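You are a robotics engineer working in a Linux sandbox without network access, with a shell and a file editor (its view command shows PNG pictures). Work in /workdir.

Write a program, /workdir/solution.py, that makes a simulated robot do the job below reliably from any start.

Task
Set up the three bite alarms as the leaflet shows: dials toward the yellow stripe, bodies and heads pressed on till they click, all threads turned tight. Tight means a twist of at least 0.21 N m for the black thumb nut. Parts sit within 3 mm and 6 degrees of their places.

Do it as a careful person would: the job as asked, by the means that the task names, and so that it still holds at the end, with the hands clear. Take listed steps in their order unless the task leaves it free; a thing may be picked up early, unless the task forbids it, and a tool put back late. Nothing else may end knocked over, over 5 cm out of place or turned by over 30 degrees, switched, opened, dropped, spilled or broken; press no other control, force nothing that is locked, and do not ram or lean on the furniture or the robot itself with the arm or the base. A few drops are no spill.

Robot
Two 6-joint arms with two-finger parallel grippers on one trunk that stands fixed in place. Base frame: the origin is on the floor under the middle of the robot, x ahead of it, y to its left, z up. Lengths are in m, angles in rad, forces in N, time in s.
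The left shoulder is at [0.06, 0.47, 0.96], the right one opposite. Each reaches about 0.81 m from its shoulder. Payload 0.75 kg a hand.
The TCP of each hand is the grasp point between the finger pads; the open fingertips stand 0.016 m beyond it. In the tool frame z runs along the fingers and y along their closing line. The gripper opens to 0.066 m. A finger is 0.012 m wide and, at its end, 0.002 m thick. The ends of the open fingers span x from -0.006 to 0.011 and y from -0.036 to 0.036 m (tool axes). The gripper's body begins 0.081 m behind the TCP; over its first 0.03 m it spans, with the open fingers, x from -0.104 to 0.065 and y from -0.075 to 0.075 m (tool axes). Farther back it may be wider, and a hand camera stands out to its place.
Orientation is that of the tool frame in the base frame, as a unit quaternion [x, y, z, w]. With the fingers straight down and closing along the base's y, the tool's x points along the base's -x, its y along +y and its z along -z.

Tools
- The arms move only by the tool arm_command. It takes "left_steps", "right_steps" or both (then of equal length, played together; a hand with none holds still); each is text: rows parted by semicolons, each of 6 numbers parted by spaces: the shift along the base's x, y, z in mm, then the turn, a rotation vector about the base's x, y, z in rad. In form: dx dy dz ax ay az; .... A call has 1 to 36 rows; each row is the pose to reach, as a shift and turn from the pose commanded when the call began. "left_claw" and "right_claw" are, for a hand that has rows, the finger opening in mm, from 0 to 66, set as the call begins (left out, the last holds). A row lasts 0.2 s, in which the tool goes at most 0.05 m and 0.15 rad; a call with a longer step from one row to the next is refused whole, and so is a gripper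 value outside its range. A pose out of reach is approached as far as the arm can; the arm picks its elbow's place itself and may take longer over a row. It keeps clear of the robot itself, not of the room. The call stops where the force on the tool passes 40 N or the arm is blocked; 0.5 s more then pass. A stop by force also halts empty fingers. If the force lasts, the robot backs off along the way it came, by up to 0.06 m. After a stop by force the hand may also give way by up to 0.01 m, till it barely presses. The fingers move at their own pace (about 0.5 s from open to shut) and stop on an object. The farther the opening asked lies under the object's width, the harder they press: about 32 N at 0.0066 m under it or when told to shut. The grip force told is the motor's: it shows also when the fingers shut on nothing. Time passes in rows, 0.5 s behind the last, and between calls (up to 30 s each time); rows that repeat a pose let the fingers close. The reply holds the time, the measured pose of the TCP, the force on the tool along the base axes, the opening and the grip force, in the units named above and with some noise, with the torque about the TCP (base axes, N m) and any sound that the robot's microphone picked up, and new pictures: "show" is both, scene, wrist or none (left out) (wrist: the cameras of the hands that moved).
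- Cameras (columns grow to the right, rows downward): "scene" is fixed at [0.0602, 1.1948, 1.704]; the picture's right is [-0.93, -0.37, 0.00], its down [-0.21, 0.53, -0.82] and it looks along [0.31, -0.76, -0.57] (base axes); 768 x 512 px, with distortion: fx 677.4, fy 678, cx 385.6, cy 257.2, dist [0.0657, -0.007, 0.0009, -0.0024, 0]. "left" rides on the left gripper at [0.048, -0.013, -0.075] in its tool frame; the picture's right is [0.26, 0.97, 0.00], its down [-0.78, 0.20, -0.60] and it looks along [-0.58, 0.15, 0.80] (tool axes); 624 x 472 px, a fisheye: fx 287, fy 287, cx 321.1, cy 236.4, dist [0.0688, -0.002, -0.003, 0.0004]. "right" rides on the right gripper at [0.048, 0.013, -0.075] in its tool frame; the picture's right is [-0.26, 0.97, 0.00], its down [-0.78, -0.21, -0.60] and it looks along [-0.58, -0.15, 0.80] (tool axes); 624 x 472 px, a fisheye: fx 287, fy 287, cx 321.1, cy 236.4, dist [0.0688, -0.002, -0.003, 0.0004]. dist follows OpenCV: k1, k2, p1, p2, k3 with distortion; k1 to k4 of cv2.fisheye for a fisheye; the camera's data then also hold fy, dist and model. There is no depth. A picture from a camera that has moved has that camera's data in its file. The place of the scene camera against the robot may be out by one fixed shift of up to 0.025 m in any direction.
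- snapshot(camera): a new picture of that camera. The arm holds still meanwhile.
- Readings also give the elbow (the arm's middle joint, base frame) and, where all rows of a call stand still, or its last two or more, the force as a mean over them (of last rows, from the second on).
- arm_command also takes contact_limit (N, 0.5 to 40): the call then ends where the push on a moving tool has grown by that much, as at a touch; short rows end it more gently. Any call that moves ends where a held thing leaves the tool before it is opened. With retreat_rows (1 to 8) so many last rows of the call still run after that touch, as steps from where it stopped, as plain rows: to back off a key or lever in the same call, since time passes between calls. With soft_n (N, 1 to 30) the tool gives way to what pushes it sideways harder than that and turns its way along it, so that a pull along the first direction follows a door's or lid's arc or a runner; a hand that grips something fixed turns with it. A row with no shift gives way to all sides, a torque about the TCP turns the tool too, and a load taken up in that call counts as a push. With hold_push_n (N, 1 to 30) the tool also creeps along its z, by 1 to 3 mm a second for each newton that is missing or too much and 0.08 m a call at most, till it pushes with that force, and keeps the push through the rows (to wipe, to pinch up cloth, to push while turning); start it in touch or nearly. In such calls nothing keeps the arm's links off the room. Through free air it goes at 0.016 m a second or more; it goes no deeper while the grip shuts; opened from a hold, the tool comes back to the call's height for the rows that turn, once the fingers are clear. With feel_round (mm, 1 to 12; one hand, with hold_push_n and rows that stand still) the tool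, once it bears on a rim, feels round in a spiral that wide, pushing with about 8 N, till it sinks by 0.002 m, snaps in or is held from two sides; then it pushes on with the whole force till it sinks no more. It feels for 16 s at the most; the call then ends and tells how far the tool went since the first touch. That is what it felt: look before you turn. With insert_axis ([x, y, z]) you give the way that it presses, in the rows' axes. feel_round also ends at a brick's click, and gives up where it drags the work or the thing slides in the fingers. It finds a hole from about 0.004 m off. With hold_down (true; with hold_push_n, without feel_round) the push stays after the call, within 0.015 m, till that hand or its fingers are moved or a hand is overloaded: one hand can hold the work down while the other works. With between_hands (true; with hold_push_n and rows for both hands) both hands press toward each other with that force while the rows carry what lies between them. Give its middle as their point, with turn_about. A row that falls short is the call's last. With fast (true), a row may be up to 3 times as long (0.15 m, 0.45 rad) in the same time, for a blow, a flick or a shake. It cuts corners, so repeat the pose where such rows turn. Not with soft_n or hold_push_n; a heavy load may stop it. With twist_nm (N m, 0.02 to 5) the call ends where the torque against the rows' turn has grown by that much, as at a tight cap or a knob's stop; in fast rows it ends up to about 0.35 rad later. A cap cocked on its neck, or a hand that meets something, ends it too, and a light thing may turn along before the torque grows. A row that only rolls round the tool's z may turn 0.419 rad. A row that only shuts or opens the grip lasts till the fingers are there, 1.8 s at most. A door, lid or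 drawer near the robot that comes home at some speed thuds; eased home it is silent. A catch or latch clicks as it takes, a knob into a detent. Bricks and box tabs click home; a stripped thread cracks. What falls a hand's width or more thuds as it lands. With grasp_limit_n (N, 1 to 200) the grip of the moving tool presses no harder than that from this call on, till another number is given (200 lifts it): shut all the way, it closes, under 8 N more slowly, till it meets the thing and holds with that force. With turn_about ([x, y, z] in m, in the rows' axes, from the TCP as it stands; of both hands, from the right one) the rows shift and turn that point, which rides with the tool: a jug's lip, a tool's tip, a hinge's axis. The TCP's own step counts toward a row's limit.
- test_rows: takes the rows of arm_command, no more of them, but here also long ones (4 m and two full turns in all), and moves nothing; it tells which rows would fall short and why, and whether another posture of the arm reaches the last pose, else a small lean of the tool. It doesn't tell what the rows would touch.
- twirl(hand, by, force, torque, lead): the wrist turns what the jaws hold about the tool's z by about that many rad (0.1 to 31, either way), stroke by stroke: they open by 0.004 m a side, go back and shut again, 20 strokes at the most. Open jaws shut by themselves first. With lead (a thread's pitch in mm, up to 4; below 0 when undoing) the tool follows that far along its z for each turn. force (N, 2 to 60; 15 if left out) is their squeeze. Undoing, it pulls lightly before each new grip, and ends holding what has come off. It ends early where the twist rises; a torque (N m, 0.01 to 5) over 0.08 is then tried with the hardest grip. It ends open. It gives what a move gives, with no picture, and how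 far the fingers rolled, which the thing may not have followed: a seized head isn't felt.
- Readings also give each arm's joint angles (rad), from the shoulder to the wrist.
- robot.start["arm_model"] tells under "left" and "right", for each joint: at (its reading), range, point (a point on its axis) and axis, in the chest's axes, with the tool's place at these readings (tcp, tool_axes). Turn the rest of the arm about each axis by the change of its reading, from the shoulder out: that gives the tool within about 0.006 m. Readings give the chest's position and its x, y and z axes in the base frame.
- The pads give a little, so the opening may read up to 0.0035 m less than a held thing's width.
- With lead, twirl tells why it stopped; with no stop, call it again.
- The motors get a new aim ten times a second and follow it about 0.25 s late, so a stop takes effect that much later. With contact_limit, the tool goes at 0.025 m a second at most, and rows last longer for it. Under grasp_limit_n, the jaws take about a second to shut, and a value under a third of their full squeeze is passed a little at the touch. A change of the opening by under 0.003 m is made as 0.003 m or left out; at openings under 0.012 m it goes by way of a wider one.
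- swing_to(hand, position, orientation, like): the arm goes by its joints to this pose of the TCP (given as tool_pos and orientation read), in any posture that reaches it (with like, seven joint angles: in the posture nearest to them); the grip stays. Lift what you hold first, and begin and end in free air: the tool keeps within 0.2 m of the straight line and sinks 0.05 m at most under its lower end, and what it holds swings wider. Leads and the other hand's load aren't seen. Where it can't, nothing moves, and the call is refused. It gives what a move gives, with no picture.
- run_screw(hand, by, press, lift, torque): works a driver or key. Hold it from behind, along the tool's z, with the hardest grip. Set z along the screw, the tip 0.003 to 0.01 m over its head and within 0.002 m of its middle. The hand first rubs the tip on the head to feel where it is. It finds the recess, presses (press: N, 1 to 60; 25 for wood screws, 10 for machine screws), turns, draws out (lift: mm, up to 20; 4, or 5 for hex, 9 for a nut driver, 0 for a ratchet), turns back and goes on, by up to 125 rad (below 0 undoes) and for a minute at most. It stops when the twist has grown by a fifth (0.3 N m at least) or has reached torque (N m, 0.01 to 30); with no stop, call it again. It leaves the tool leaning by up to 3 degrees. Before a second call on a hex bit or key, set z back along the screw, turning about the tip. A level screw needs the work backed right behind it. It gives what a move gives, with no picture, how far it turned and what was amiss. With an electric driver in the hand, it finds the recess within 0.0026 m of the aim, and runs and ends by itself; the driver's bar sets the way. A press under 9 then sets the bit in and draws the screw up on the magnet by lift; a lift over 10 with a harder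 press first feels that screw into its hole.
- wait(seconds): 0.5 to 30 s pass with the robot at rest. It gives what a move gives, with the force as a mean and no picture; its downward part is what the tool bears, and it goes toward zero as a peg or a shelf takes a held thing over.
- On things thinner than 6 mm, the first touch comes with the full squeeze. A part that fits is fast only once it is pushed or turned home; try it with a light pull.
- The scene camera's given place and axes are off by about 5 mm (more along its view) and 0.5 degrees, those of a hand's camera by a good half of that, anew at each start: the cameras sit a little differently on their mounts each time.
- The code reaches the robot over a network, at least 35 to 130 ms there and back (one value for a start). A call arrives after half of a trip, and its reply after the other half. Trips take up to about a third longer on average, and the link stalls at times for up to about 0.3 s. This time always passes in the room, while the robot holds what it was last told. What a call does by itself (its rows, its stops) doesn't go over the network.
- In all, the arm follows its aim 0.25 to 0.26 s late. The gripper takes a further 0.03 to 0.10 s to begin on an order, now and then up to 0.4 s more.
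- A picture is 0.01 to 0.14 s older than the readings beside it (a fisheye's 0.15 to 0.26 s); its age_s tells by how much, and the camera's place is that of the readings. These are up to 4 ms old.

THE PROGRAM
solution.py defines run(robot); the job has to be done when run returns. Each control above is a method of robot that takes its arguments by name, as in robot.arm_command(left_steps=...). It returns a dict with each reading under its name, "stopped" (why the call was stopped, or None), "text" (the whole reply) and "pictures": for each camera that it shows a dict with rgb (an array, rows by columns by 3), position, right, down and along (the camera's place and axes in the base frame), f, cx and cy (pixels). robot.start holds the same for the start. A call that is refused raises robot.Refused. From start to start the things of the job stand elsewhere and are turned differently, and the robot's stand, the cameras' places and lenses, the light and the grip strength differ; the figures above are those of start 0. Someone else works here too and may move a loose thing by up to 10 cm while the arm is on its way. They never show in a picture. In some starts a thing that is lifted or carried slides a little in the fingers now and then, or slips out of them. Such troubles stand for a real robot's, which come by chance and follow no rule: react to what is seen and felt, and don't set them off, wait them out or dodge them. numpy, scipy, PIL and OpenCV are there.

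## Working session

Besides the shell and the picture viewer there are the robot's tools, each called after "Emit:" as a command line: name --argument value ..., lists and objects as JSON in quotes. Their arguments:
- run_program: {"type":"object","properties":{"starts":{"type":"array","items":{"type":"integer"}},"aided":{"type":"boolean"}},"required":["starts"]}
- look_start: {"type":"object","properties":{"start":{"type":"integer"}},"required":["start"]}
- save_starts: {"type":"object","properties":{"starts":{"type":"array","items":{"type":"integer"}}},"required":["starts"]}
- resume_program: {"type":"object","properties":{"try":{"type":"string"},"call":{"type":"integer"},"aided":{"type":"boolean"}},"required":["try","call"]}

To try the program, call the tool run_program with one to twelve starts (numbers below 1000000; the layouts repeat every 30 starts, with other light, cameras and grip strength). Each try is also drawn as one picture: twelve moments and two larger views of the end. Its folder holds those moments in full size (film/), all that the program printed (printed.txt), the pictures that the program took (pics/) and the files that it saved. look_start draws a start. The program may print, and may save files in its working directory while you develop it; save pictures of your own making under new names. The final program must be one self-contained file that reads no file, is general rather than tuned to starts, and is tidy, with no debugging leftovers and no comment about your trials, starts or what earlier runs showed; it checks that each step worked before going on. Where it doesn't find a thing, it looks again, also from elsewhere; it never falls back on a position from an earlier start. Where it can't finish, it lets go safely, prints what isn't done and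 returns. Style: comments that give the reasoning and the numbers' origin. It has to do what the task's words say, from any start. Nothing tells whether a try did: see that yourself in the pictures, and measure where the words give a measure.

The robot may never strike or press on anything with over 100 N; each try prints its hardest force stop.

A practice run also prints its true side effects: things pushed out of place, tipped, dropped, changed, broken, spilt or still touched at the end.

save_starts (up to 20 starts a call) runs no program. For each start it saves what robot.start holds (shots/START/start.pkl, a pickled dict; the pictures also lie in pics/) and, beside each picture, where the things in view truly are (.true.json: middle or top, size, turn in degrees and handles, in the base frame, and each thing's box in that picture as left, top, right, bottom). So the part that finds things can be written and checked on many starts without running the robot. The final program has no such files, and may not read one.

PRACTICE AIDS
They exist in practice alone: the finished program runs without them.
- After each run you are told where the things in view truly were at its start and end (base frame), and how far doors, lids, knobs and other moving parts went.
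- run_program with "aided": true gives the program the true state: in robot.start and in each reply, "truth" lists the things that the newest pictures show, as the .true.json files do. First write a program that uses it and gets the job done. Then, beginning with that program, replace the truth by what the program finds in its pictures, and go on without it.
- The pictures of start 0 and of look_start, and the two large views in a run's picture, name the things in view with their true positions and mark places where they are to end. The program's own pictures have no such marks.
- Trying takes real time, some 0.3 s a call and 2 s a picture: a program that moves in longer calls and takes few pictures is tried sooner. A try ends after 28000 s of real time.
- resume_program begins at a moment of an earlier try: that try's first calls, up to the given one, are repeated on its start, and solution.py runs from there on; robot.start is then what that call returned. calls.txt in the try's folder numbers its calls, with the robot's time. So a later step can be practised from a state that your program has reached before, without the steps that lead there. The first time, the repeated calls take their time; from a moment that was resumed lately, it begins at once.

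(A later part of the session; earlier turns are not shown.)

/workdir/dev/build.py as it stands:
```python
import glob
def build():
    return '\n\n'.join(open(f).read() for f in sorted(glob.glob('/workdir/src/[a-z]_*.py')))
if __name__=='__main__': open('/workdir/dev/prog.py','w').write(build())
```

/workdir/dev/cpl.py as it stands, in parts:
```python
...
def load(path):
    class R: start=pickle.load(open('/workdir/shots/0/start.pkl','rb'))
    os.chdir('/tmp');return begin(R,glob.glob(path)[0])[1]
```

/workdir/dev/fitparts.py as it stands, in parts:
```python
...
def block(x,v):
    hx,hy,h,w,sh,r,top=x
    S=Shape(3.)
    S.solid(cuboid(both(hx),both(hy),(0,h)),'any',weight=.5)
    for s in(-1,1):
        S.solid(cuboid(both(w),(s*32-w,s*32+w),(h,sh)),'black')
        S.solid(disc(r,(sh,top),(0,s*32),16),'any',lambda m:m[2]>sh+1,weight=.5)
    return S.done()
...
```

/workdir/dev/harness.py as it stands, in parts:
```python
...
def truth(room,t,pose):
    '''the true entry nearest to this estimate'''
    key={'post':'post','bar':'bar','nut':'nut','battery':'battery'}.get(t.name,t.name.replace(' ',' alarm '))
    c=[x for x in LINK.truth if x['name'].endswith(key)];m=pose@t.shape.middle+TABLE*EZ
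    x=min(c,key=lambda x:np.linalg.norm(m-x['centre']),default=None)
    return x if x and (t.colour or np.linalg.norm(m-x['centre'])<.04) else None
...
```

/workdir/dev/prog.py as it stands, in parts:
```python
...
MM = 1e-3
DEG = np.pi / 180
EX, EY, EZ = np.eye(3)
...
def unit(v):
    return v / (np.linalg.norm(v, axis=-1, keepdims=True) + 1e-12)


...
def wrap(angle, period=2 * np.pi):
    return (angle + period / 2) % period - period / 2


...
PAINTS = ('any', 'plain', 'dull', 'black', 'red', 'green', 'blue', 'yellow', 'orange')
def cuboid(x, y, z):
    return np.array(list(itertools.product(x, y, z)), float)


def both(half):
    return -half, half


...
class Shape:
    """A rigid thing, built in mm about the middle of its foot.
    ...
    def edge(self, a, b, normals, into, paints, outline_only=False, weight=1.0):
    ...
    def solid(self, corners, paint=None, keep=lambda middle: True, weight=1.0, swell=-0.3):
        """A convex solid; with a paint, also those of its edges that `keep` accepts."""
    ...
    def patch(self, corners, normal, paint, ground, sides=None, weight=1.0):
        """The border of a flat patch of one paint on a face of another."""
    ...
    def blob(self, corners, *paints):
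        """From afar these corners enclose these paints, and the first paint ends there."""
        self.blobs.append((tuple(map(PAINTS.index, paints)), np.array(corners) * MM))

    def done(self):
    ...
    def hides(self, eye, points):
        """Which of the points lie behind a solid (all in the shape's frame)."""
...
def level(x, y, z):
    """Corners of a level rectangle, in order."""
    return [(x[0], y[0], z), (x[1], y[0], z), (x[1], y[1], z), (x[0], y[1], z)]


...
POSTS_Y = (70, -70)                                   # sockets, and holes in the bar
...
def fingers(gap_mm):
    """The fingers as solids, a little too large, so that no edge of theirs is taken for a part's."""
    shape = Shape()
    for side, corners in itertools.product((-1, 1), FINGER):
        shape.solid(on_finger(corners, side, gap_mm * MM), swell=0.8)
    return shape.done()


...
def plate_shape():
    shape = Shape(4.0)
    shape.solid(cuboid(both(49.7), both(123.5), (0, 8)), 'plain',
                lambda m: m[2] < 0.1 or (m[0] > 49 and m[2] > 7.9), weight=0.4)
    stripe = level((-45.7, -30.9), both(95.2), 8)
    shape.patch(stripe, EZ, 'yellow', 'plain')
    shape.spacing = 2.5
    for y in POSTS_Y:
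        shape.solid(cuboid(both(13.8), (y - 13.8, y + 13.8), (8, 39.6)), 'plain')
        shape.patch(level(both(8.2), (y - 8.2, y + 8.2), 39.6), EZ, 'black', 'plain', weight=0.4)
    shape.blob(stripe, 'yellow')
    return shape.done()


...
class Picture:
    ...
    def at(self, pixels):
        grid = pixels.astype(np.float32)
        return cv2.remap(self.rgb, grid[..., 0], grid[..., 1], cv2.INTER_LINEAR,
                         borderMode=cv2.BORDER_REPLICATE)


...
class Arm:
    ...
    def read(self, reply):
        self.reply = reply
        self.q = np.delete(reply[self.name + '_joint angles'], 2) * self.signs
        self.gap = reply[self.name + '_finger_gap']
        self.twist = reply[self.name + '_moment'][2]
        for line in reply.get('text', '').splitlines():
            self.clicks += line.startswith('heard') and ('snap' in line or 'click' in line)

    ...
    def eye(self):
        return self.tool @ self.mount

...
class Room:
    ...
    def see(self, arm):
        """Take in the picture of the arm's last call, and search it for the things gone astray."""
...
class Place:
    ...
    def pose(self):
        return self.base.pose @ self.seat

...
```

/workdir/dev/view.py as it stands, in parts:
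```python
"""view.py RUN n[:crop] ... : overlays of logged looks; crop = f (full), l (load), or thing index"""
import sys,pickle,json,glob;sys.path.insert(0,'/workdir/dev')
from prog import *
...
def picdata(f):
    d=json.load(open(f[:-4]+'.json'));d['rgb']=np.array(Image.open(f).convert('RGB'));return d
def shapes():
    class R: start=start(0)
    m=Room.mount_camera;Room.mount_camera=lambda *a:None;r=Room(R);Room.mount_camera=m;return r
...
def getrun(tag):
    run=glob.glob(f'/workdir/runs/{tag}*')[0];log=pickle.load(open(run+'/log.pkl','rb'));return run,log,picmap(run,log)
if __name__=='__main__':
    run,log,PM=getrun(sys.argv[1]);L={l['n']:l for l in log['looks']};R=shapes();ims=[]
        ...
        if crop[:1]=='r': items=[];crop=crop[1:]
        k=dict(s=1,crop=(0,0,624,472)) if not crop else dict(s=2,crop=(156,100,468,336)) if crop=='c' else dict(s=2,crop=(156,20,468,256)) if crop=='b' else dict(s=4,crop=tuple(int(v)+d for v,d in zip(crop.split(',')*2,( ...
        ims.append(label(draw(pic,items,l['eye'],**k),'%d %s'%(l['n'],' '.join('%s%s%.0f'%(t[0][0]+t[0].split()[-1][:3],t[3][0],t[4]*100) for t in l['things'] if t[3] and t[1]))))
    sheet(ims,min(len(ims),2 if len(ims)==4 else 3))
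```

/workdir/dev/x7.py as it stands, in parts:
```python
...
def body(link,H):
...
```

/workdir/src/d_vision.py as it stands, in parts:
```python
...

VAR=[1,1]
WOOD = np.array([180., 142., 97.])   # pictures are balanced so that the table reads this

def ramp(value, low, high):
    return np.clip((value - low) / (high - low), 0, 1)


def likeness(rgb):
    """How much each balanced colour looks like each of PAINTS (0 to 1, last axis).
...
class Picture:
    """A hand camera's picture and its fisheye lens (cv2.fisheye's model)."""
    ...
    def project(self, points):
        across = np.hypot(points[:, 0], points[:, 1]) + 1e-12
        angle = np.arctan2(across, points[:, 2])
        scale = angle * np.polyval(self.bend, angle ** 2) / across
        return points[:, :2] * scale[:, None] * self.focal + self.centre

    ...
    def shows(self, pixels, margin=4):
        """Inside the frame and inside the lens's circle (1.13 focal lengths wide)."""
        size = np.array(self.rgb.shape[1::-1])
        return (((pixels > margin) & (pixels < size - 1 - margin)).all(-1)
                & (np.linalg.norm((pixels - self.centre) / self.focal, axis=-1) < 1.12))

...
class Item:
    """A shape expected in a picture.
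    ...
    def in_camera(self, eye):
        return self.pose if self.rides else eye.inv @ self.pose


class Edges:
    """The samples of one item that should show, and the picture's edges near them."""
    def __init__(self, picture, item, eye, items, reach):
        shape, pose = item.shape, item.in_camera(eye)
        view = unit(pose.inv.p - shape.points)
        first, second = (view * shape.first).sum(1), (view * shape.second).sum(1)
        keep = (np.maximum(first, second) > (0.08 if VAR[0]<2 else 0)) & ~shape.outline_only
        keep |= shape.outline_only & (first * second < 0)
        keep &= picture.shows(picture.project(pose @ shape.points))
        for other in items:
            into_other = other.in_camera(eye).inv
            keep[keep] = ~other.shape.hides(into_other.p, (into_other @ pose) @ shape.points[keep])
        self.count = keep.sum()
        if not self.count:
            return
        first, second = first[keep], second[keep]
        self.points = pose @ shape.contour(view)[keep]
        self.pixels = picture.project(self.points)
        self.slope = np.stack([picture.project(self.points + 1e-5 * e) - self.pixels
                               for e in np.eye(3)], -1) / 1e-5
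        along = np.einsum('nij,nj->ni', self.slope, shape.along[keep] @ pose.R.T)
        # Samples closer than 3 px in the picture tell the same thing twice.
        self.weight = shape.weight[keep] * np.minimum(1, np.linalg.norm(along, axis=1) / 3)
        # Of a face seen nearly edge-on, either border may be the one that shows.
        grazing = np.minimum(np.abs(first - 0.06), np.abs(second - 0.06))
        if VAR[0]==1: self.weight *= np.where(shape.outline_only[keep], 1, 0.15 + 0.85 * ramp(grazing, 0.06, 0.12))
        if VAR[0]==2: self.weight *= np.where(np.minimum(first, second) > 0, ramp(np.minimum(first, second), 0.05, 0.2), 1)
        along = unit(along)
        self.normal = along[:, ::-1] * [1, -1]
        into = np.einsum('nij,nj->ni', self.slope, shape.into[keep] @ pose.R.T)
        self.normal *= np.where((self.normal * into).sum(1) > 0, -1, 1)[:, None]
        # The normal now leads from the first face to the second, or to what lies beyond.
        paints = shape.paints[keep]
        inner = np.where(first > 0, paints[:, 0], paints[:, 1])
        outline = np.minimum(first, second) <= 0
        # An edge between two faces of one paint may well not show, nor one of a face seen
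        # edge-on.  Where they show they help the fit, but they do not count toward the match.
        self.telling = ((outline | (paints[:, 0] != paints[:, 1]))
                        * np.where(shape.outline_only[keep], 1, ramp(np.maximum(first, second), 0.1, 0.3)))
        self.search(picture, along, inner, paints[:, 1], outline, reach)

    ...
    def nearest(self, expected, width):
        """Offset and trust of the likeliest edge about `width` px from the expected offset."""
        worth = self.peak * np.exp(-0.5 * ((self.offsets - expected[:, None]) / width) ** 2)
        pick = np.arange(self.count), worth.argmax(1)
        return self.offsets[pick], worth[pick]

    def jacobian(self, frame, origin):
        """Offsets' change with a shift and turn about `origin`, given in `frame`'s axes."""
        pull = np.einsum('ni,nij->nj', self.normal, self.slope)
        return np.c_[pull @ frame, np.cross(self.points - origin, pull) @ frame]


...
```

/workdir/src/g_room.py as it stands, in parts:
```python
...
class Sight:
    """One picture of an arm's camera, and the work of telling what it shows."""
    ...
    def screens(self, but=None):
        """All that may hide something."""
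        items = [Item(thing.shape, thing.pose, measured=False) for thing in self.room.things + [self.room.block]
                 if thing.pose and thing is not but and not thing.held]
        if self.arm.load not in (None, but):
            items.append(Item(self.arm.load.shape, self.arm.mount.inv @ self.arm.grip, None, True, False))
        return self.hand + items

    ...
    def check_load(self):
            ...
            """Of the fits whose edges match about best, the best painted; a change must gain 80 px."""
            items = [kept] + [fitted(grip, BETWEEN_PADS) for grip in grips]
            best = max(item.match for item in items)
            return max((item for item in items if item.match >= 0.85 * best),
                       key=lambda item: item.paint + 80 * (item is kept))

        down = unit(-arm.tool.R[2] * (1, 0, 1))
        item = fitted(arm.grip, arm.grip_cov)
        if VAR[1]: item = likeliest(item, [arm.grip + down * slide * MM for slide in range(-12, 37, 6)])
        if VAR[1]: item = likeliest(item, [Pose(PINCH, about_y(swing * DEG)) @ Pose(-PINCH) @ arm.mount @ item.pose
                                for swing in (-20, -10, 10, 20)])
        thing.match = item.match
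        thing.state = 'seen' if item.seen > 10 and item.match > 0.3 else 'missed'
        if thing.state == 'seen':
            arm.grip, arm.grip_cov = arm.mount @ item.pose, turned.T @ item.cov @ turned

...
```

View /tmp/a.png

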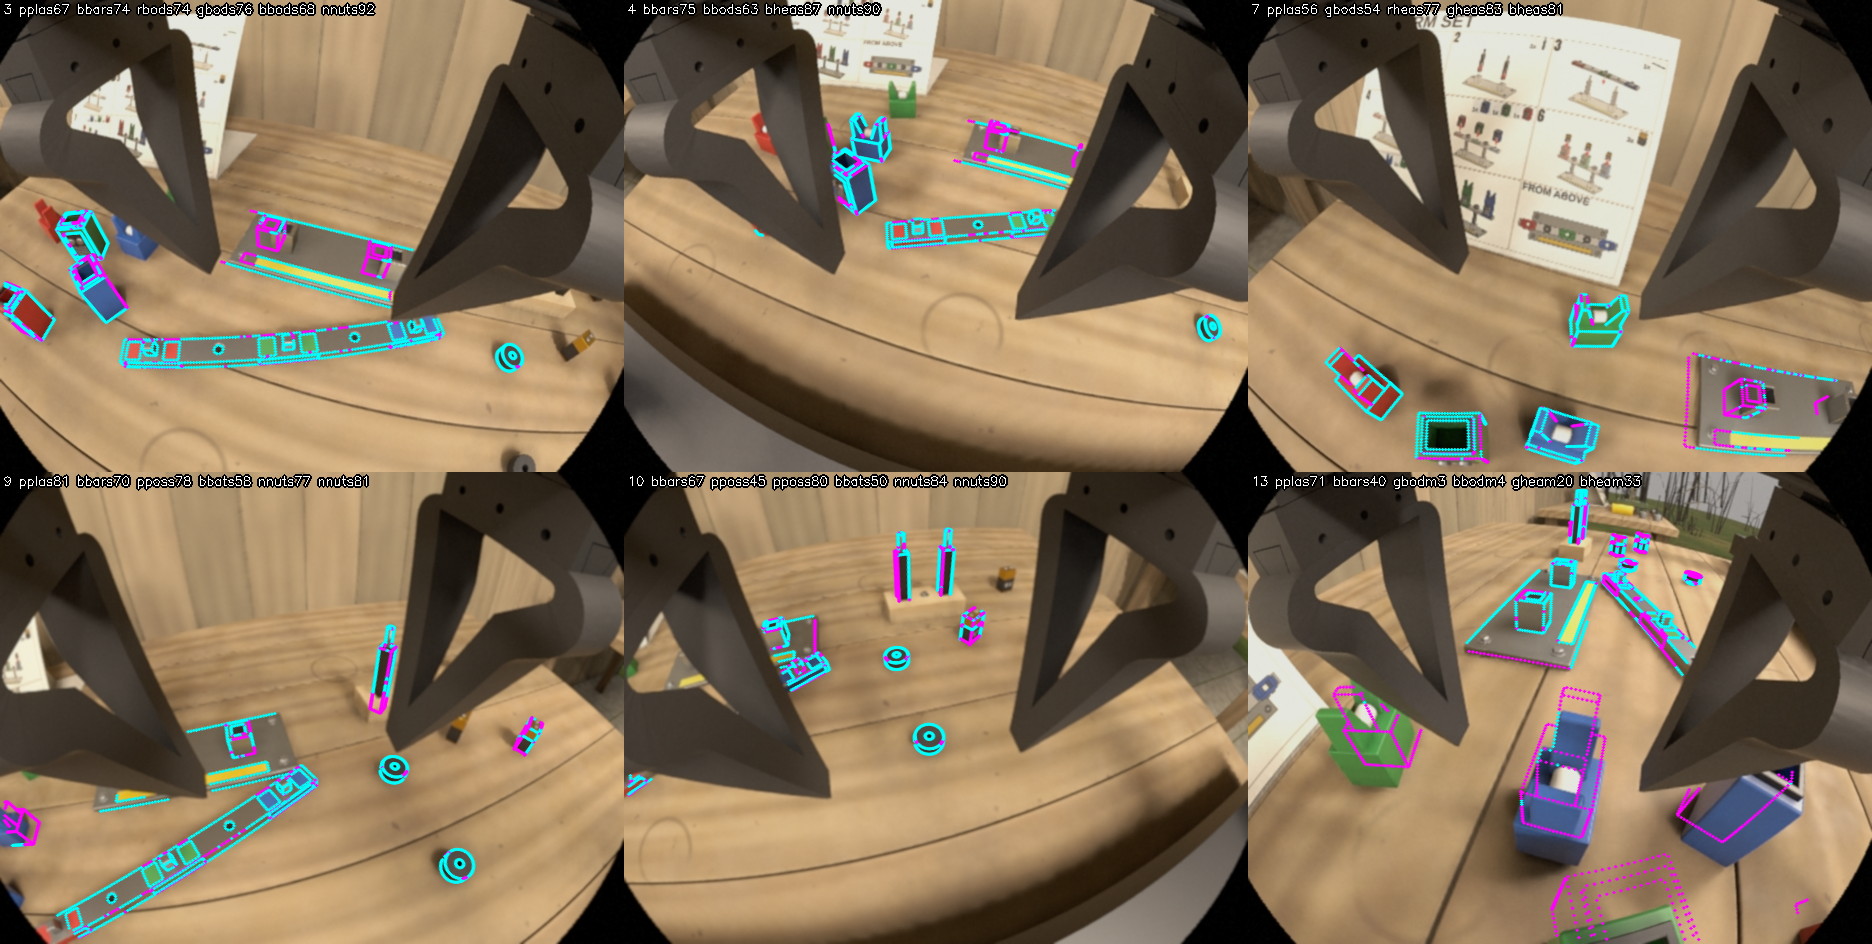

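```bash
cd /workdir; python dev/view.py 020_start4 37:r290,400 37:290,400 37:r480,410 85:r330,380 85:330,380 36:rc
```

```text
(no output)
```

View /tmp/a.png

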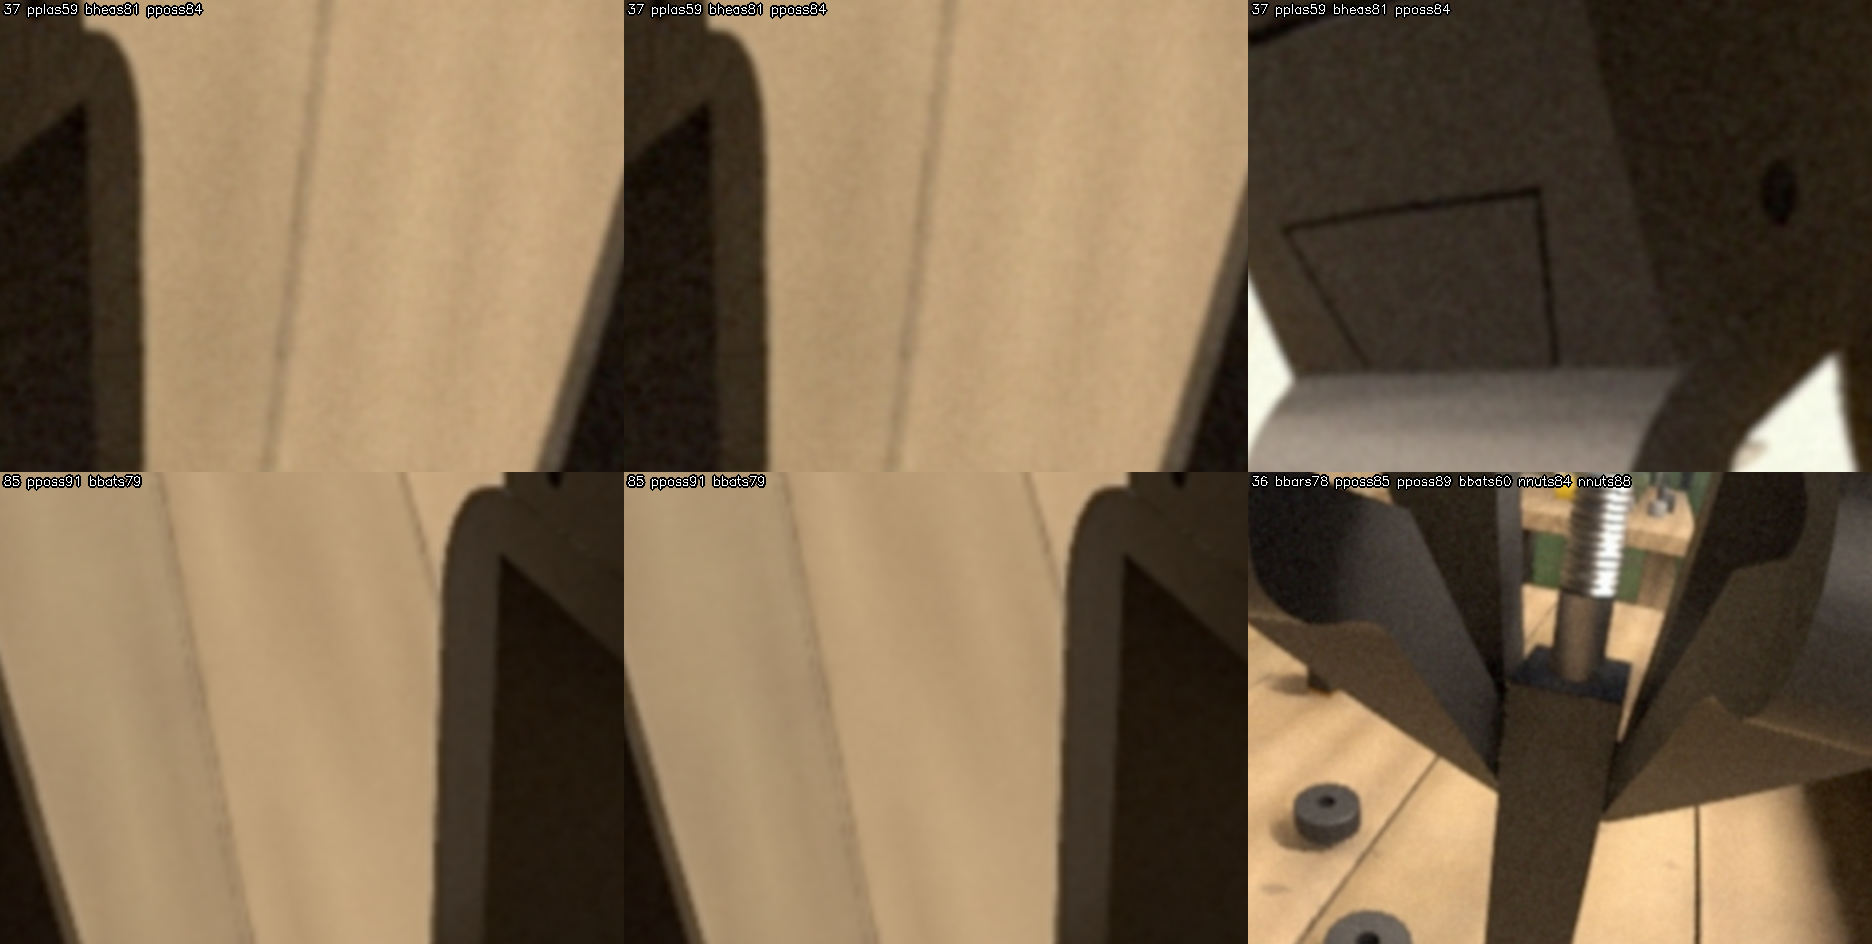

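```bash
cd /workdir; sed -i "s/crop=tuple(int(v)+d for v,d in zip(crop.split(',')\*2,(-78,-59,78,59)))/crop=tuple(w-int(v)+d for v,d,w in zip(crop.split(',')*2,(-78,-59,78,59),(624,472)*2))/" dev/view.py; python dev/view.py 020_start4 37:r290,410 37:290,410 86:r330,410 86:330,410
```

```text
(no output)
```

View /tmp/a.png

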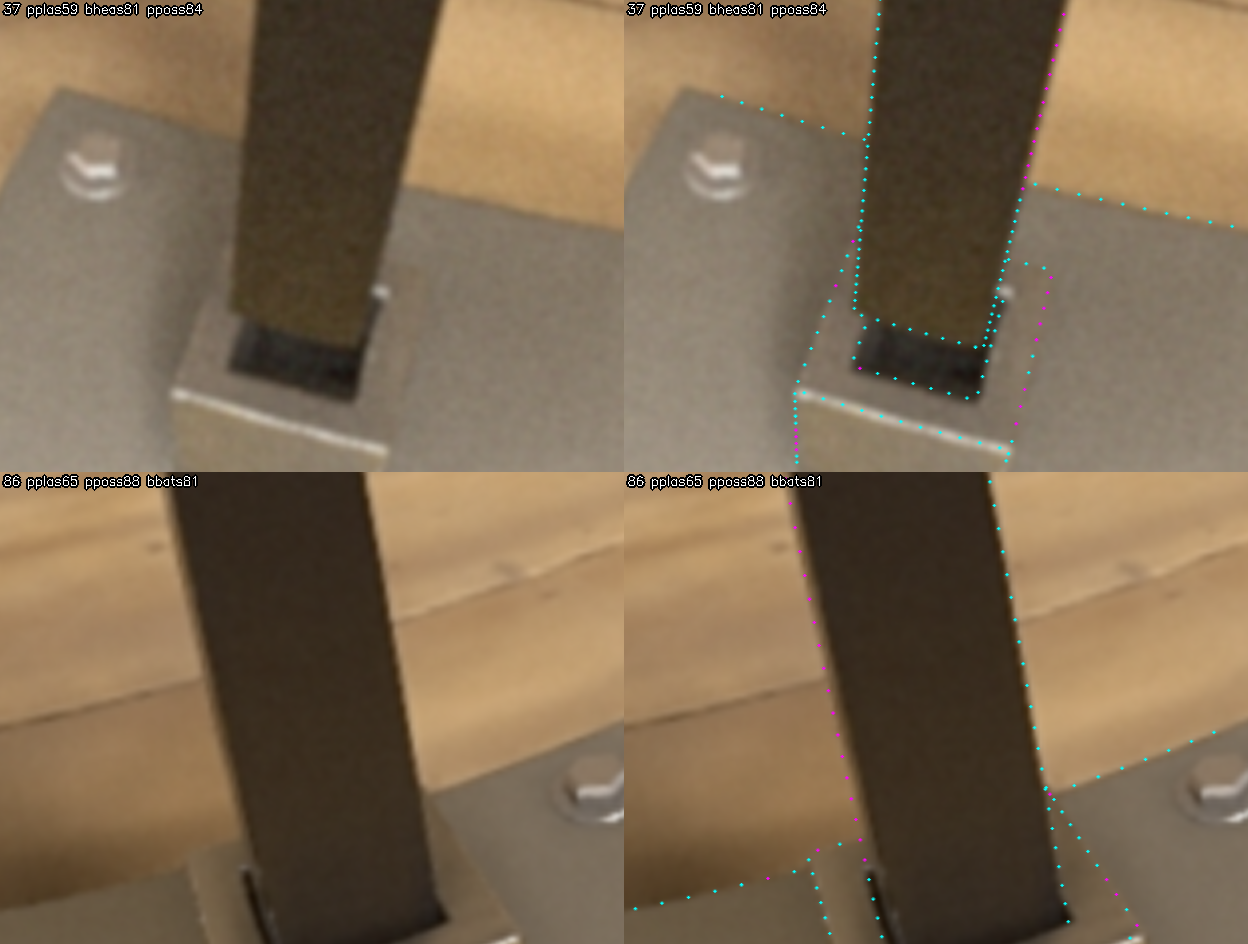

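```bash
cd /workdir; export OMP_NUM_THREADS=1; cat > /tmp/t7.py <<'E'
import sys;sys.path.insert(0,'/workdir/dev')
from view import *
np.set_printoptions(suppress=True,linewidth=200,precision=1)
R=shapes()
def probe(a,b,n1,n2,into,paints):
    s=Shape(4.);s.edge(a,b,(n1,n2),into,paints);return s.done()
P={'endL top':(probe((-45,125,8),(45,125,8),EZ,EY,-EY,('plain','plain')),EY),'endR top':(probe((-45,-125,8),(45,-125,8),EZ,-EY,EY,('plain','plain')),-EY),
'far top':(probe((50,-120,8),(50,120,8),EZ,EX,-EX,('plain','plain')),EX),'near top':(probe((-50,-120,8),(-50,120,8),EZ,-EX,EX,('plain','plain')),-EX),
'near bot':(probe((-50,-120,0),(-50,120,0),-EX,-EZ,EZ,('plain','plain')),-EX),'endL bot':(probe((-45,125,0),(45,125,0),EY,-EZ,EZ,('plain','plain')),EY),'endR bot':(probe((-45,-125,0),(45,-125,0),-EY,-EZ,EZ,('plain','plain')),-EY)}
out={k:[] for k in P}
for s in '01346789':
    run,log,PM=getrun('020_start'+s)
    for l in log['looks'][:70]:
        t=l['things'][0]
        if t[3]!='seen' or t[4]<.55 or np.linalg.norm(l['eye'].p-t[1].p)>.3: continue
        pic=Picture(picdata(PM[l['n']]),l['balance'])
        items=[Item(x.shape,p) for x,(_,p,held,_,_) in list(zip(R.things,l['things']))[1:] if p and not held]+[Item(fingers(round(l['gap']/MM)),l['mount'].inv,None,True,False)]
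        for k,(sh,d) in P.items():
            e=Edges(pic,Item(sh,t[1]),l['eye'],items,6)
            if e.count<8: continue
            o,w=e.nearest(np.zeros(e.count),3);J=e.jacobian(l['eye'].R.T,0)[:,:3]@(t[1].R@d)*MM
            out[k].append((np.median((o/J)),w.mean(),(l['eye'].p-t[1]@sh.middle)@d>0))
for k,v in out.items():
    v=np.array(v)
    for side in(0,1):
        u=v[v[:,2]==side] if len(v) else v
        if len(u): print(k,'outside' if side else 'inside',len(u),np.percentile(u[:,0],[10,25,50,75,90]),'%.2f'%u[:,1].mean())
E
python /tmp/t7.py
```

```text
endL top inside 78 [-0.4  0.   0.8  3.5  3.8] 0.12
endL top outside 22 [-0.3  0.   0.4  1.2  3. ] 0.13
endR top inside 71 [-0.3  0.   2.7  4.   4.2] 0.29
endR top outside 11 [-0.6 -0.5 -0.3  1.2  2.4] 0.15
far top inside 166 [-0.9 -0.5 -0.4 -0.2 -0.1] 0.74
near top inside 4 [-0.6 -0.5 -0.1  0.2  0.3] 0.81
near top outside 70 [-0.8 -0.6  0.2  0.9  1.3] 0.84
near bot outside 66 [-0.7 -0.6 -0.5 -0.4 -0.3] 0.78
endL bot outside 21 [-2.2 -0.8  1.1  1.8  2.1] 0.48
endR bot outside 11 [-2.1 -0.6 -0.   0.5  1.8] 0.64
```

```bash
cd /workdir; export OMP_NUM_THREADS=1; sed -i 's/125/130/g' /tmp/t7.py; python /tmp/t7.py | grep end; python - <<'E'
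import json
d=json.load(open('/workdir/shots/0/pics/000_scene.true.json'))
for x in (d['things'] if isinstance(d,dict) else d): print(x)
E
```

```text
endL top inside 78 [-1.1 -0.9 -0.7 -0.5 -0.3] 0.68
endL top outside 21 [-0.1 -0.   0.3  0.7  1.2] 0.82
endR top inside 74 [-1.8 -1.2 -1.  -0.7 -0.4] 0.78
endR top outside 11 [-0.7 -0.5 -0.4 -0.1  0. ] 0.80
endL bot outside 21 [-1.1 -0.9 -0.6 -0.2  0.8] 0.64
endR bot outside 11 [-0.9 -0.9 -0.7 -0.4 -0.2] 0.61
{'name': 'square post', 'centre': [0.61, -0.218, 0.81], 'size': [0.016, 0.016, 0.128], 'yaw': -90.0, 'tilt': 0, 'foot_top_z': [0.746, 0.874], 'box': [385, 169, 393, 207]}
{'name': 'square post', 'centre': [0.61, -0.282, 0.81], 'size': [0.016, 0.016, 0.128], 'yaw': -90.0, 'tilt': 0, 'foot_top_z': [0.746, 0.874], 'box': [394, 158, 402, 195]}
{'name': 'buzz bar', 'centre': [0.456, 0.081, 0.754], 'size': [0.35, 0.026, 0.028], 'yaw': -90.0, 'tilt': 0, 'foot_top_z': [0.74, 0.768], 'box': [369, 247, 435, 346]}
{'name': 'alarm battery', 'centre': [0.384, -0.256, 0.764], 'size': [0.026, 0.018, 0.048], 'yaw': -110.0, 'tilt': 0, 'foot_top_z': [0.74, 0.788], 'box': [471, 206, 483, 228]}
{'name': 'alarm battery', 'centre': [0.646, -0.279, 0.764], 'size': [0.026, 0.018, 0.048], 'yaw': -81.0, 'tilt': 0, 'foot_top_z': [0.74, 0.788], 'box': [380, 184, 385, 203]}
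{'name': 'alarm battery', 'centre': [0.617, -0.39, 0.764], 'size': [0.026, 0.018, 0.048], 'yaw': -111.0, 'tilt': 0, 'foot_top_z': [0.74, 0.788], 'box': [402, 167, 414, 187]}
{'name': 'black thumb nut', 'centre': [0.34, -0.107, 0.748], 'size': [0.03, 0.03, 0.017], 'yaw': -102.0, 'tilt': 0, 'foot_top_z': [0.74, 0.757], 'box': [471, 250, 484, 262]}
{'name': 'black thumb nut', 'centre': [0.529, -0.26, 0.748], 'size': [0.03, 0.03, 0.017], 'yaw': -106.0, 'tilt': 0, 'foot_top_z': [0.74, 0.757], 'box': [418, 204, 429, 215]}
{'name': 'red alarm body', 'centre': [0.459, 0.381, 0.773], 'size': [0.044, 0.032, 0.066], 'yaw': -72.0, 'tilt': 0, 'foot_top_z': [0.74, 0.806], 'box': [337, 354, 358, 396]}
{'name': 'red alarm head', 'centre': [0.577, 0.453, 0.77], 'size': [0.044, 0.032, 0.06], 'yaw': -70.0, 'tilt': 0, 'foot_top_z': [0.74, 0.8], 'box': [261, 365, 284, 406]}
{'name': 'green alarm body', 'centre': [0.469, 0.481, 0.773], 'size': [0.044, 0.032, 0.066], 'yaw': -116.0, 'tilt': 0, 'foot_top_z': [0.74, 0.806], 'box': [302, 388, 335, 436]}
{'name': 'green alarm head', 'centre': [0.541, 0.275, 0.77], 'size': [0.044, 0.032, 0.06], 'yaw': -89.0, 'tilt': 0, 'foot_top_z': [0.74, 0.8], 'box': [320, 310, 344, 349]}
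{'name': 'blue alarm body', 'centre': [0.372, 0.25, 0.773], 'size': [0.044, 0.032, 0.066], 'yaw': -97.0, 'tilt': 0, 'foot_top_z': [0.74, 0.806], 'box': [403, 321, 427, 362]}
{'name': 'blue alarm head', 'centre': [0.531, 0.347, 0.77], 'size': [0.044, 0.032, 0.06], 'yaw': -122.0, 'tilt': 0, 'foot_top_z': [0.74, 0.8], 'box': [307, 335, 335, 374]}
```

```bash
cd /workdir; grep -n -m40 "" runs/020_start2/notes.txt | cut -c1-150 | sed -n 1,40p; python /tmp/t6.py 020_start2 400 | tail -22 | head -8 | cut -c1-150
```

```text
1:  2 == survey clock 4 real 3 wait 2
2:  3   doubt green body 0.00
3:  3   doubt red head 0.00
4:  3   doubt battery 0.00
5:  4   doubt bar 0.29
6:  4   doubt green head 0.00
7:  4   doubt blue head 0.00
8: 10   doubt bar 0.30
9: 10   doubt battery 0.00
10: 11 == making way clock 39 real 61 wait 30
11: 11 take green head left 0 15 26 [619. 238.   0.]
12: 17   took gap 42.9 [-0.4  0.1 -0.9  0.1 -0.7 -0.1] m0.79
13: 21   put [480.  50.   0.] [-0.5 -2.1 -0.1  0.1  0.2 -0.2] seen 0.84
14: 21 == left post clock 69 real 105 wait 59
15: 21 take post right -90 30 85 [ 620. -288.    6.]
16: 28 PRINT left post: the fingers missed the post
17: 28 take post right -90 30 85 [ 618. -285.    6.]
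18: 33 PRINT left post: the fingers missed the post
19: 33 take post right -90 30 85 [ 618. -285.    6.]
20: 38 PRINT left post: the fingers missed the post
21: 38 take post right -90 30 85 [ 617. -285.    7.]
22: 43 PRINT left post: the fingers missed the post
23: 43 take post right -90 30 85 [ 617. -285.    7.]
24: 48 PRINT left post: the fingers missed the post
25: 48 take post right -90 30 85 [ 617. -285.    7.]
26: 53 PRINT left post: the fingers missed the post
27: 53 Traceback (most recent call last):
28:  File "/workdir/dev/harness.py", line 123, in main
29:    try: job.work()
30:         ~~~~~~~~^^
31:  File "/workdir/dev/prog.py", line 1912, in work
32:    self.insist(name, lambda: fasten(*self.bring(things, places)))
33:    ~~~~~~~~~~~^^^^^^^^^^^^^^^^^^^^^^^^^^^^^^^^^^^^^^^^^^^^^^^^^^^
34:  File "/workdir/dev/harness.py", line 32, in <lambda>
35:    g=getattr(cls,name);setattr(cls,name,lambda *a,**k:f(g,*a,**k));return f
36:                                                       ~^^^^^^^^^^
37:  File "/workdir/dev/harness.py", line 96, in insist
38:    note('==',name,'clock %.0f real %.0f wait %.0f'%(LINK.last['clock'],time.time()-T0,LINK.wait));g(H,name,*a);H.done.append(name);checkpoint(H,na
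39:                                                                                                   ~^^^^^^^^^^^
40:  File "/workdir/dev/prog.py", line 1906, in insist
18 l sh [-0.7  2.6  2.2] off [  7.    5.9 -11.8 -45.4 -35.2 -37.3] pplas77 bbars63 bbods81 gheas81 [array([597.,  48.]), array([406.,  64.])]
19 l sh [-0.8  2.7  2.5] off [  7.1   6.5 -11.6 -45.5 -35.8 -37.5] pplas80 bbars67 bbods81 gheas81 [array([597.,  48.]), array([406.,  64.])]
21 l sh [-0.7  2.6  2.7] off [  7.3   6.5 -11.2 -45.4 -35.9 -37.4] pplas85 bbars52 bbods84 gheas84 [array([597.,  49.]), array([406.,  64.])]
23 r sh [ 1.3 -2.2 -1.6] off [ -12.1   -4.    -1.4   39.3  -15.6 -106.7] pposs71 pposs63 bbats74 bbats76 bbats80 nnuts88 [array([597.,  49.]), array([
24 r sh [ 1.6 -2.6 -2.5] off [ -12.4   -3.3   -6.6   43.5  -10.4 -108.5] pposs60 pposs63 bbats71 bbatm1 [array([597.,  49.]), array([406.,  65.])]
25 r sh [ 1.7 -2.5 -3. ] off [ -12.6   -3.    -8.8   45.    -7.6 -108.9] pposs62 pposs65 bbats78 [array([597.,  49.]), array([406.,  65.])]
28 r sh [ 1.6 -2.8 -1.7] off [ -12.7   -1.    -6.6   44.9  -12.6 -108.9] pposs61 pposs57 bbats77 [array([597.,  49.]), array([406.,  65.])]
29 r sh [ 1.5 -2.8 -1.6] off [ -13.2   -0.1   -5.4   45.3  -14.5 -109.5] pposs55 pposs61 bbats79 [array([597.,  49.]), array([406.,  65.])]
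```

```bash
cd /workdir; python dev/view.py 020_start2 9 10 23 25
```

```text
(no output)
```

View /tmp/a.png

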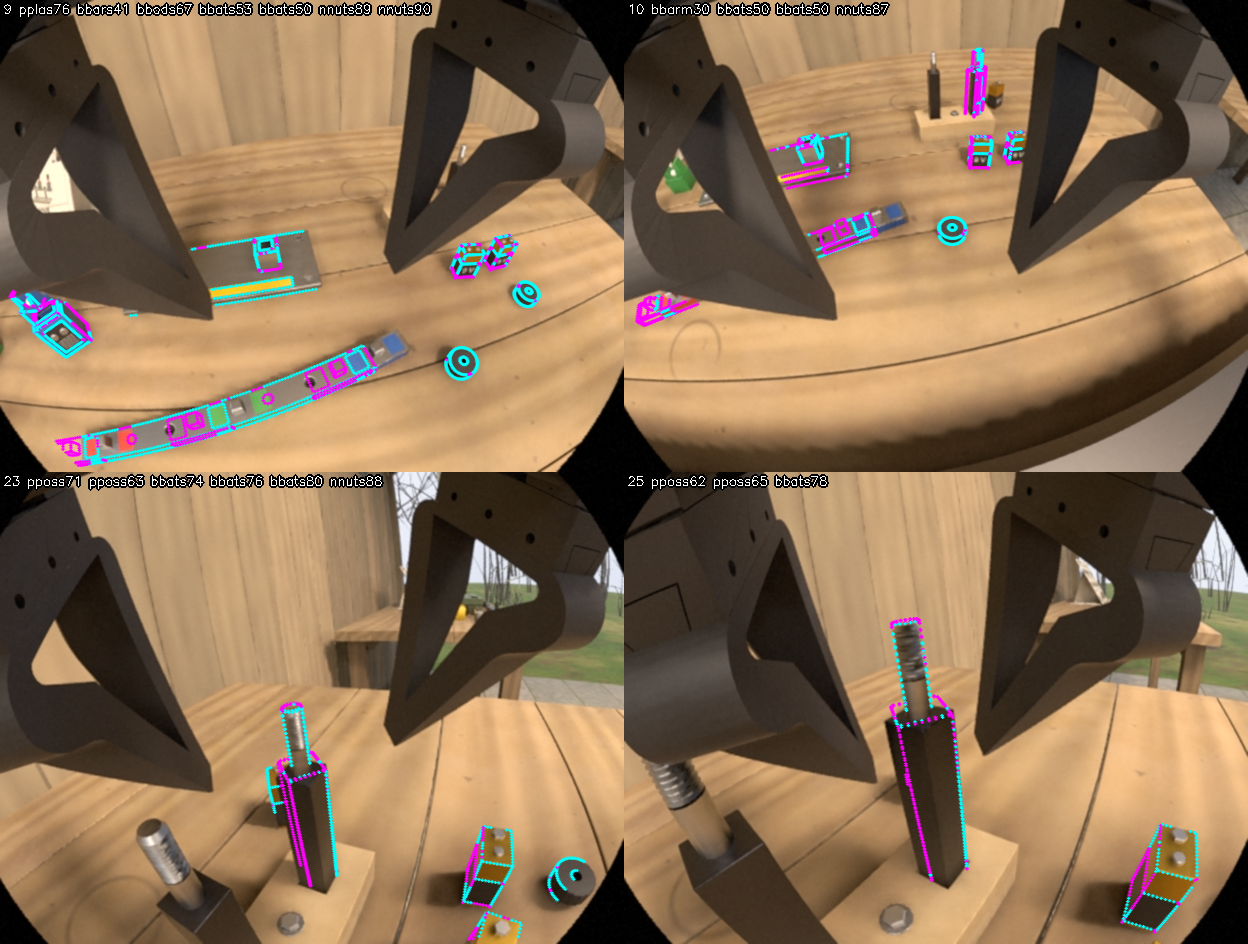

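```bash
cd /workdir; ls shots | tr '\n' ' '; cat > dev/survey.py <<'E'
"""Replay the logged looks up to the first grip; compare the finds with the truth.  survey.py [-v] RUN..."""
import sys,time;sys.path.insert(0,'/workdir/dev')
from view import *
import prog
np.set_printoptions(suppress=True,linewidth=200,precision=1)
def truths(log):
    T={}
    for l in log['looks']:
        if l['load'] is not None: break
        for x in l['truth'] or []: T.setdefault((x['name'],tuple(np.round(x['centre'][:2],2))),x)
    return list(T.values())
def survey(tag,verbose=False,keep=None):
    run,log,PM=getrun(tag);calls={c['n']:c for c in log['calls']};R=shapes();seen=set();t0=time.time()
    for l in log['looks']:
        if l['load'] is not None: break
        a=R.arms[l['arm']=='right']
        if a not in seen: a.mount,a.balance=l['mount'],l['balance'];seen.add(a)
        a.read(calls[l['n']]['r']);a.picture=picdata(PM[l['n']]);R.see(a)
        if verbose: print(' ',l['n'],l['arm'][0],' '.join('%s%s%.0f'%(t.name[0]+t.name.split()[-1][:3],t.state[0],t.match*100) for t in R.things if t.state and t.pose))
        if keep is not None: keep[l['n']]=dict(l,eye=a.eye,block=R.block.pose,things=[(t.name,t.pose,t.held,t.state,t.match) for t in R.things])
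    T=truths(log)+[dict(name='plate',centre=[.59,.05 if R.plate.pose.p[1]<.075 else .1,0],yaw=-90)];out=[];used=set()
    for t in R.things:
        if not t.pose: out.append('NO '+t.name);continue
        key=t.name.replace(' ',' alarm ');c=[x for x in T if x['name'].endswith(key)]
        if not c: continue
        x=min(c,key=lambda x:np.linalg.norm(t.pose.p[:2]-x['centre'][:2]));d=(t.pose.p[:2]-x['centre'][:2])*1000
        dy=wrap(t.pose.yaw-(x['yaw']+90)*DEG,t.period)/DEG
        if id(x) in used: out.append('DUP')
        used.add(id(x))
        if np.linalg.norm(d)>8 or abs(dy)>5 or t.doubted or t is R.plate: out.append('%s%s %s %.0f'%('?'*int(t.doubted),t.name,d.round(),dy))
    print(tag,'%d looks %.0fs'%(l['n'],time.time()-t0),' | '.join(out))
if __name__=='__main__':
    for tag in sys.argv[1:]:
        if tag!='-v': survey(tag,'-v' in sys.argv)
E
export OMP_NUM_THREADS=1
python - <<'E'
import re
p='/workdir/src/c_things.py';s=open(p).read()
old=s[s.index("    shape.solid(cuboid(both(49.7)"):s.index("    shape.blob(stripe")]
new='''    shape.solid(cuboid(both(49.6), both(129.4), (0, 8)), 'plain', weight=0.5)
    stripe = level((-45.7, -30.9), both(95.2), 8)
    shape.patch(stripe, EZ, 'yellow', 'plain')
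    shape.spacing = 2.0
    for y in POSTS_Y:
        # A socket is as grey as the plate; its dark hole shows best.
        shape.solid(cuboid(both(13.8), (y - 13.8, y + 13.8), (8, 39.6)), 'plain', weight=0.4)
        shape.patch(level(both(8.2), (y - 8.2, y + 8.2), 39.6), EZ, 'black', 'plain')
'''
open(p,'w').write(s.replace(old,new))
p='/workdir/src/d_vision.py';s=open(p).read()
s=s.replace("VAR=[1,1]\n","").replace("(0.08 if VAR[0]<2 else 0))","0)")
old=s[s.index("        # Of a face seen nearly edge-on, either"):s.index("        along = unit(along)\n")]
s=s.replace(old,'''        # Of a face seen nearly edge-on, the far border shows and the near one hardly does.
        inward = np.minimum(first, second)
        self.weight *= np.where(inward > 0, ramp(inward, 0.05, 0.2), 1)
''').replace("outline = np.minimum(first, second) <= 0","outline = inward <= 0")
open(p,'w').write(s)
E
sed -i 's/if VAR\[1\]: item/item/' src/g_room.py; python dev/build.py; time python dev/survey.py 020_start{0..9}
```

```text
0 1 10 11 12 13 14 15 16 17 18 19 2 20 21 22 23 24 25 26 27 28 29 3 4 5 6 7 8 9 020_start0 21 looks 9s plate [0. 3.] 0 | ?bar [0. 3.] 0 | ?blue body [-1.  2.] 0
020_start1 17 looks 9s plate [3. 0.] -0 | green body [3. 3.] 180 | ?battery [ 2. -1.] -1
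020_start2 17 looks 12s plate [ 7. -0.] -0 | red body [8. 2.] 0 | green body [9. 2.] -0 | red head [10.  3.] -1 | green head [8. 0.] 0 | blue head [9. 1.] -0
020_start3 18 looks 20s plate [ 2. 21.] -0 | battery [ 7. -7.] 89
020_start4 18 looks 10s plate [-1.  5.] 0 | ?bar [-1.  4.] 1
020_start5 20 looks 17s plate [-1.  8.] -1 | ?bar [ -2. -10.] -0 | red body [-2. -8.] -0 | ?green body [-0. -9.] 0 | ?blue body [ -0. -10.] 1 | red head [-0. -8.] -0 | post [-1.  8.] -1 | DUP | nut [-0.  8.] -1 | nut [-1.  8.] 3
020_start6 15 looks 13s plate [-4. -1.] 0
020_start7 17 looks 9s plate [ 4. -2.] -0
020_start8 17 looks 8s plate [-1. -1.] -0 | red body [-1.  0.] -180
020_start9 18 looks 11s plate [ 2. -1.] 0
real	2m1.519s
user	1m57.920s
sys	0m1.668s
```

```bash
cd /workdir; export OMP_NUM_THREADS=1; cat > /tmp/t8.py <<'E'
import sys;sys.path.insert(0,'/workdir/dev')
from survey import *
g=Sight.dials_behind
def f(self,body,pose):
    r=g(self,body,pose);eye=self.eye;o=[]
    for face in (-1, 1):
        points = pose @ (cuboid([16.5 * face], (-9, 0, 9), (15, 25, 35, 48)) * MM)
        c=unit(eye.p - points) @ pose.R[:, 0] * face;clear = c > 0.3
        pixels = self.picture.project(eye.inv @ points);clear &= self.picture.shows(pixels)
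        for item in self.screens(body):
            into = (eye @ item.in_camera(eye)).inv;clear &= ~item.shape.hides(into @ eye.p, into @ points)
        if clear.sum(): o.append('f%d n%d c%.2f p%.2f'%(face,clear.sum(),c.mean(),likeness(self.picture.at(pixels[clear][None]))[..., PAINTS.index(body.colour)].mean()))
    if body.colour==sys.argv[2]: print('   ',body.name,'%.0f'%(pose.yaw/DEG),r,o)
    return r
Sight.dials_behind=f
survey(sys.argv[1])
E
python /tmp/t8.py 020_start1 green; python /tmp/t8.py 020_start8 red;  python dev/view.py 020_start1 3 4 5 6
```

```text
    green body 157 False []
    green body 157 False []
020_start1 17 looks 9s plate [3. 0.] -0 | green body [3. 3.] 180 | ?battery [ 2. -1.] -1
    red body 167 False []
    red body 167 False []
    red body 167 False []
020_start8 17 looks 8s plate [-1. -1.] -0 | red body [-1.  0.] -180
```

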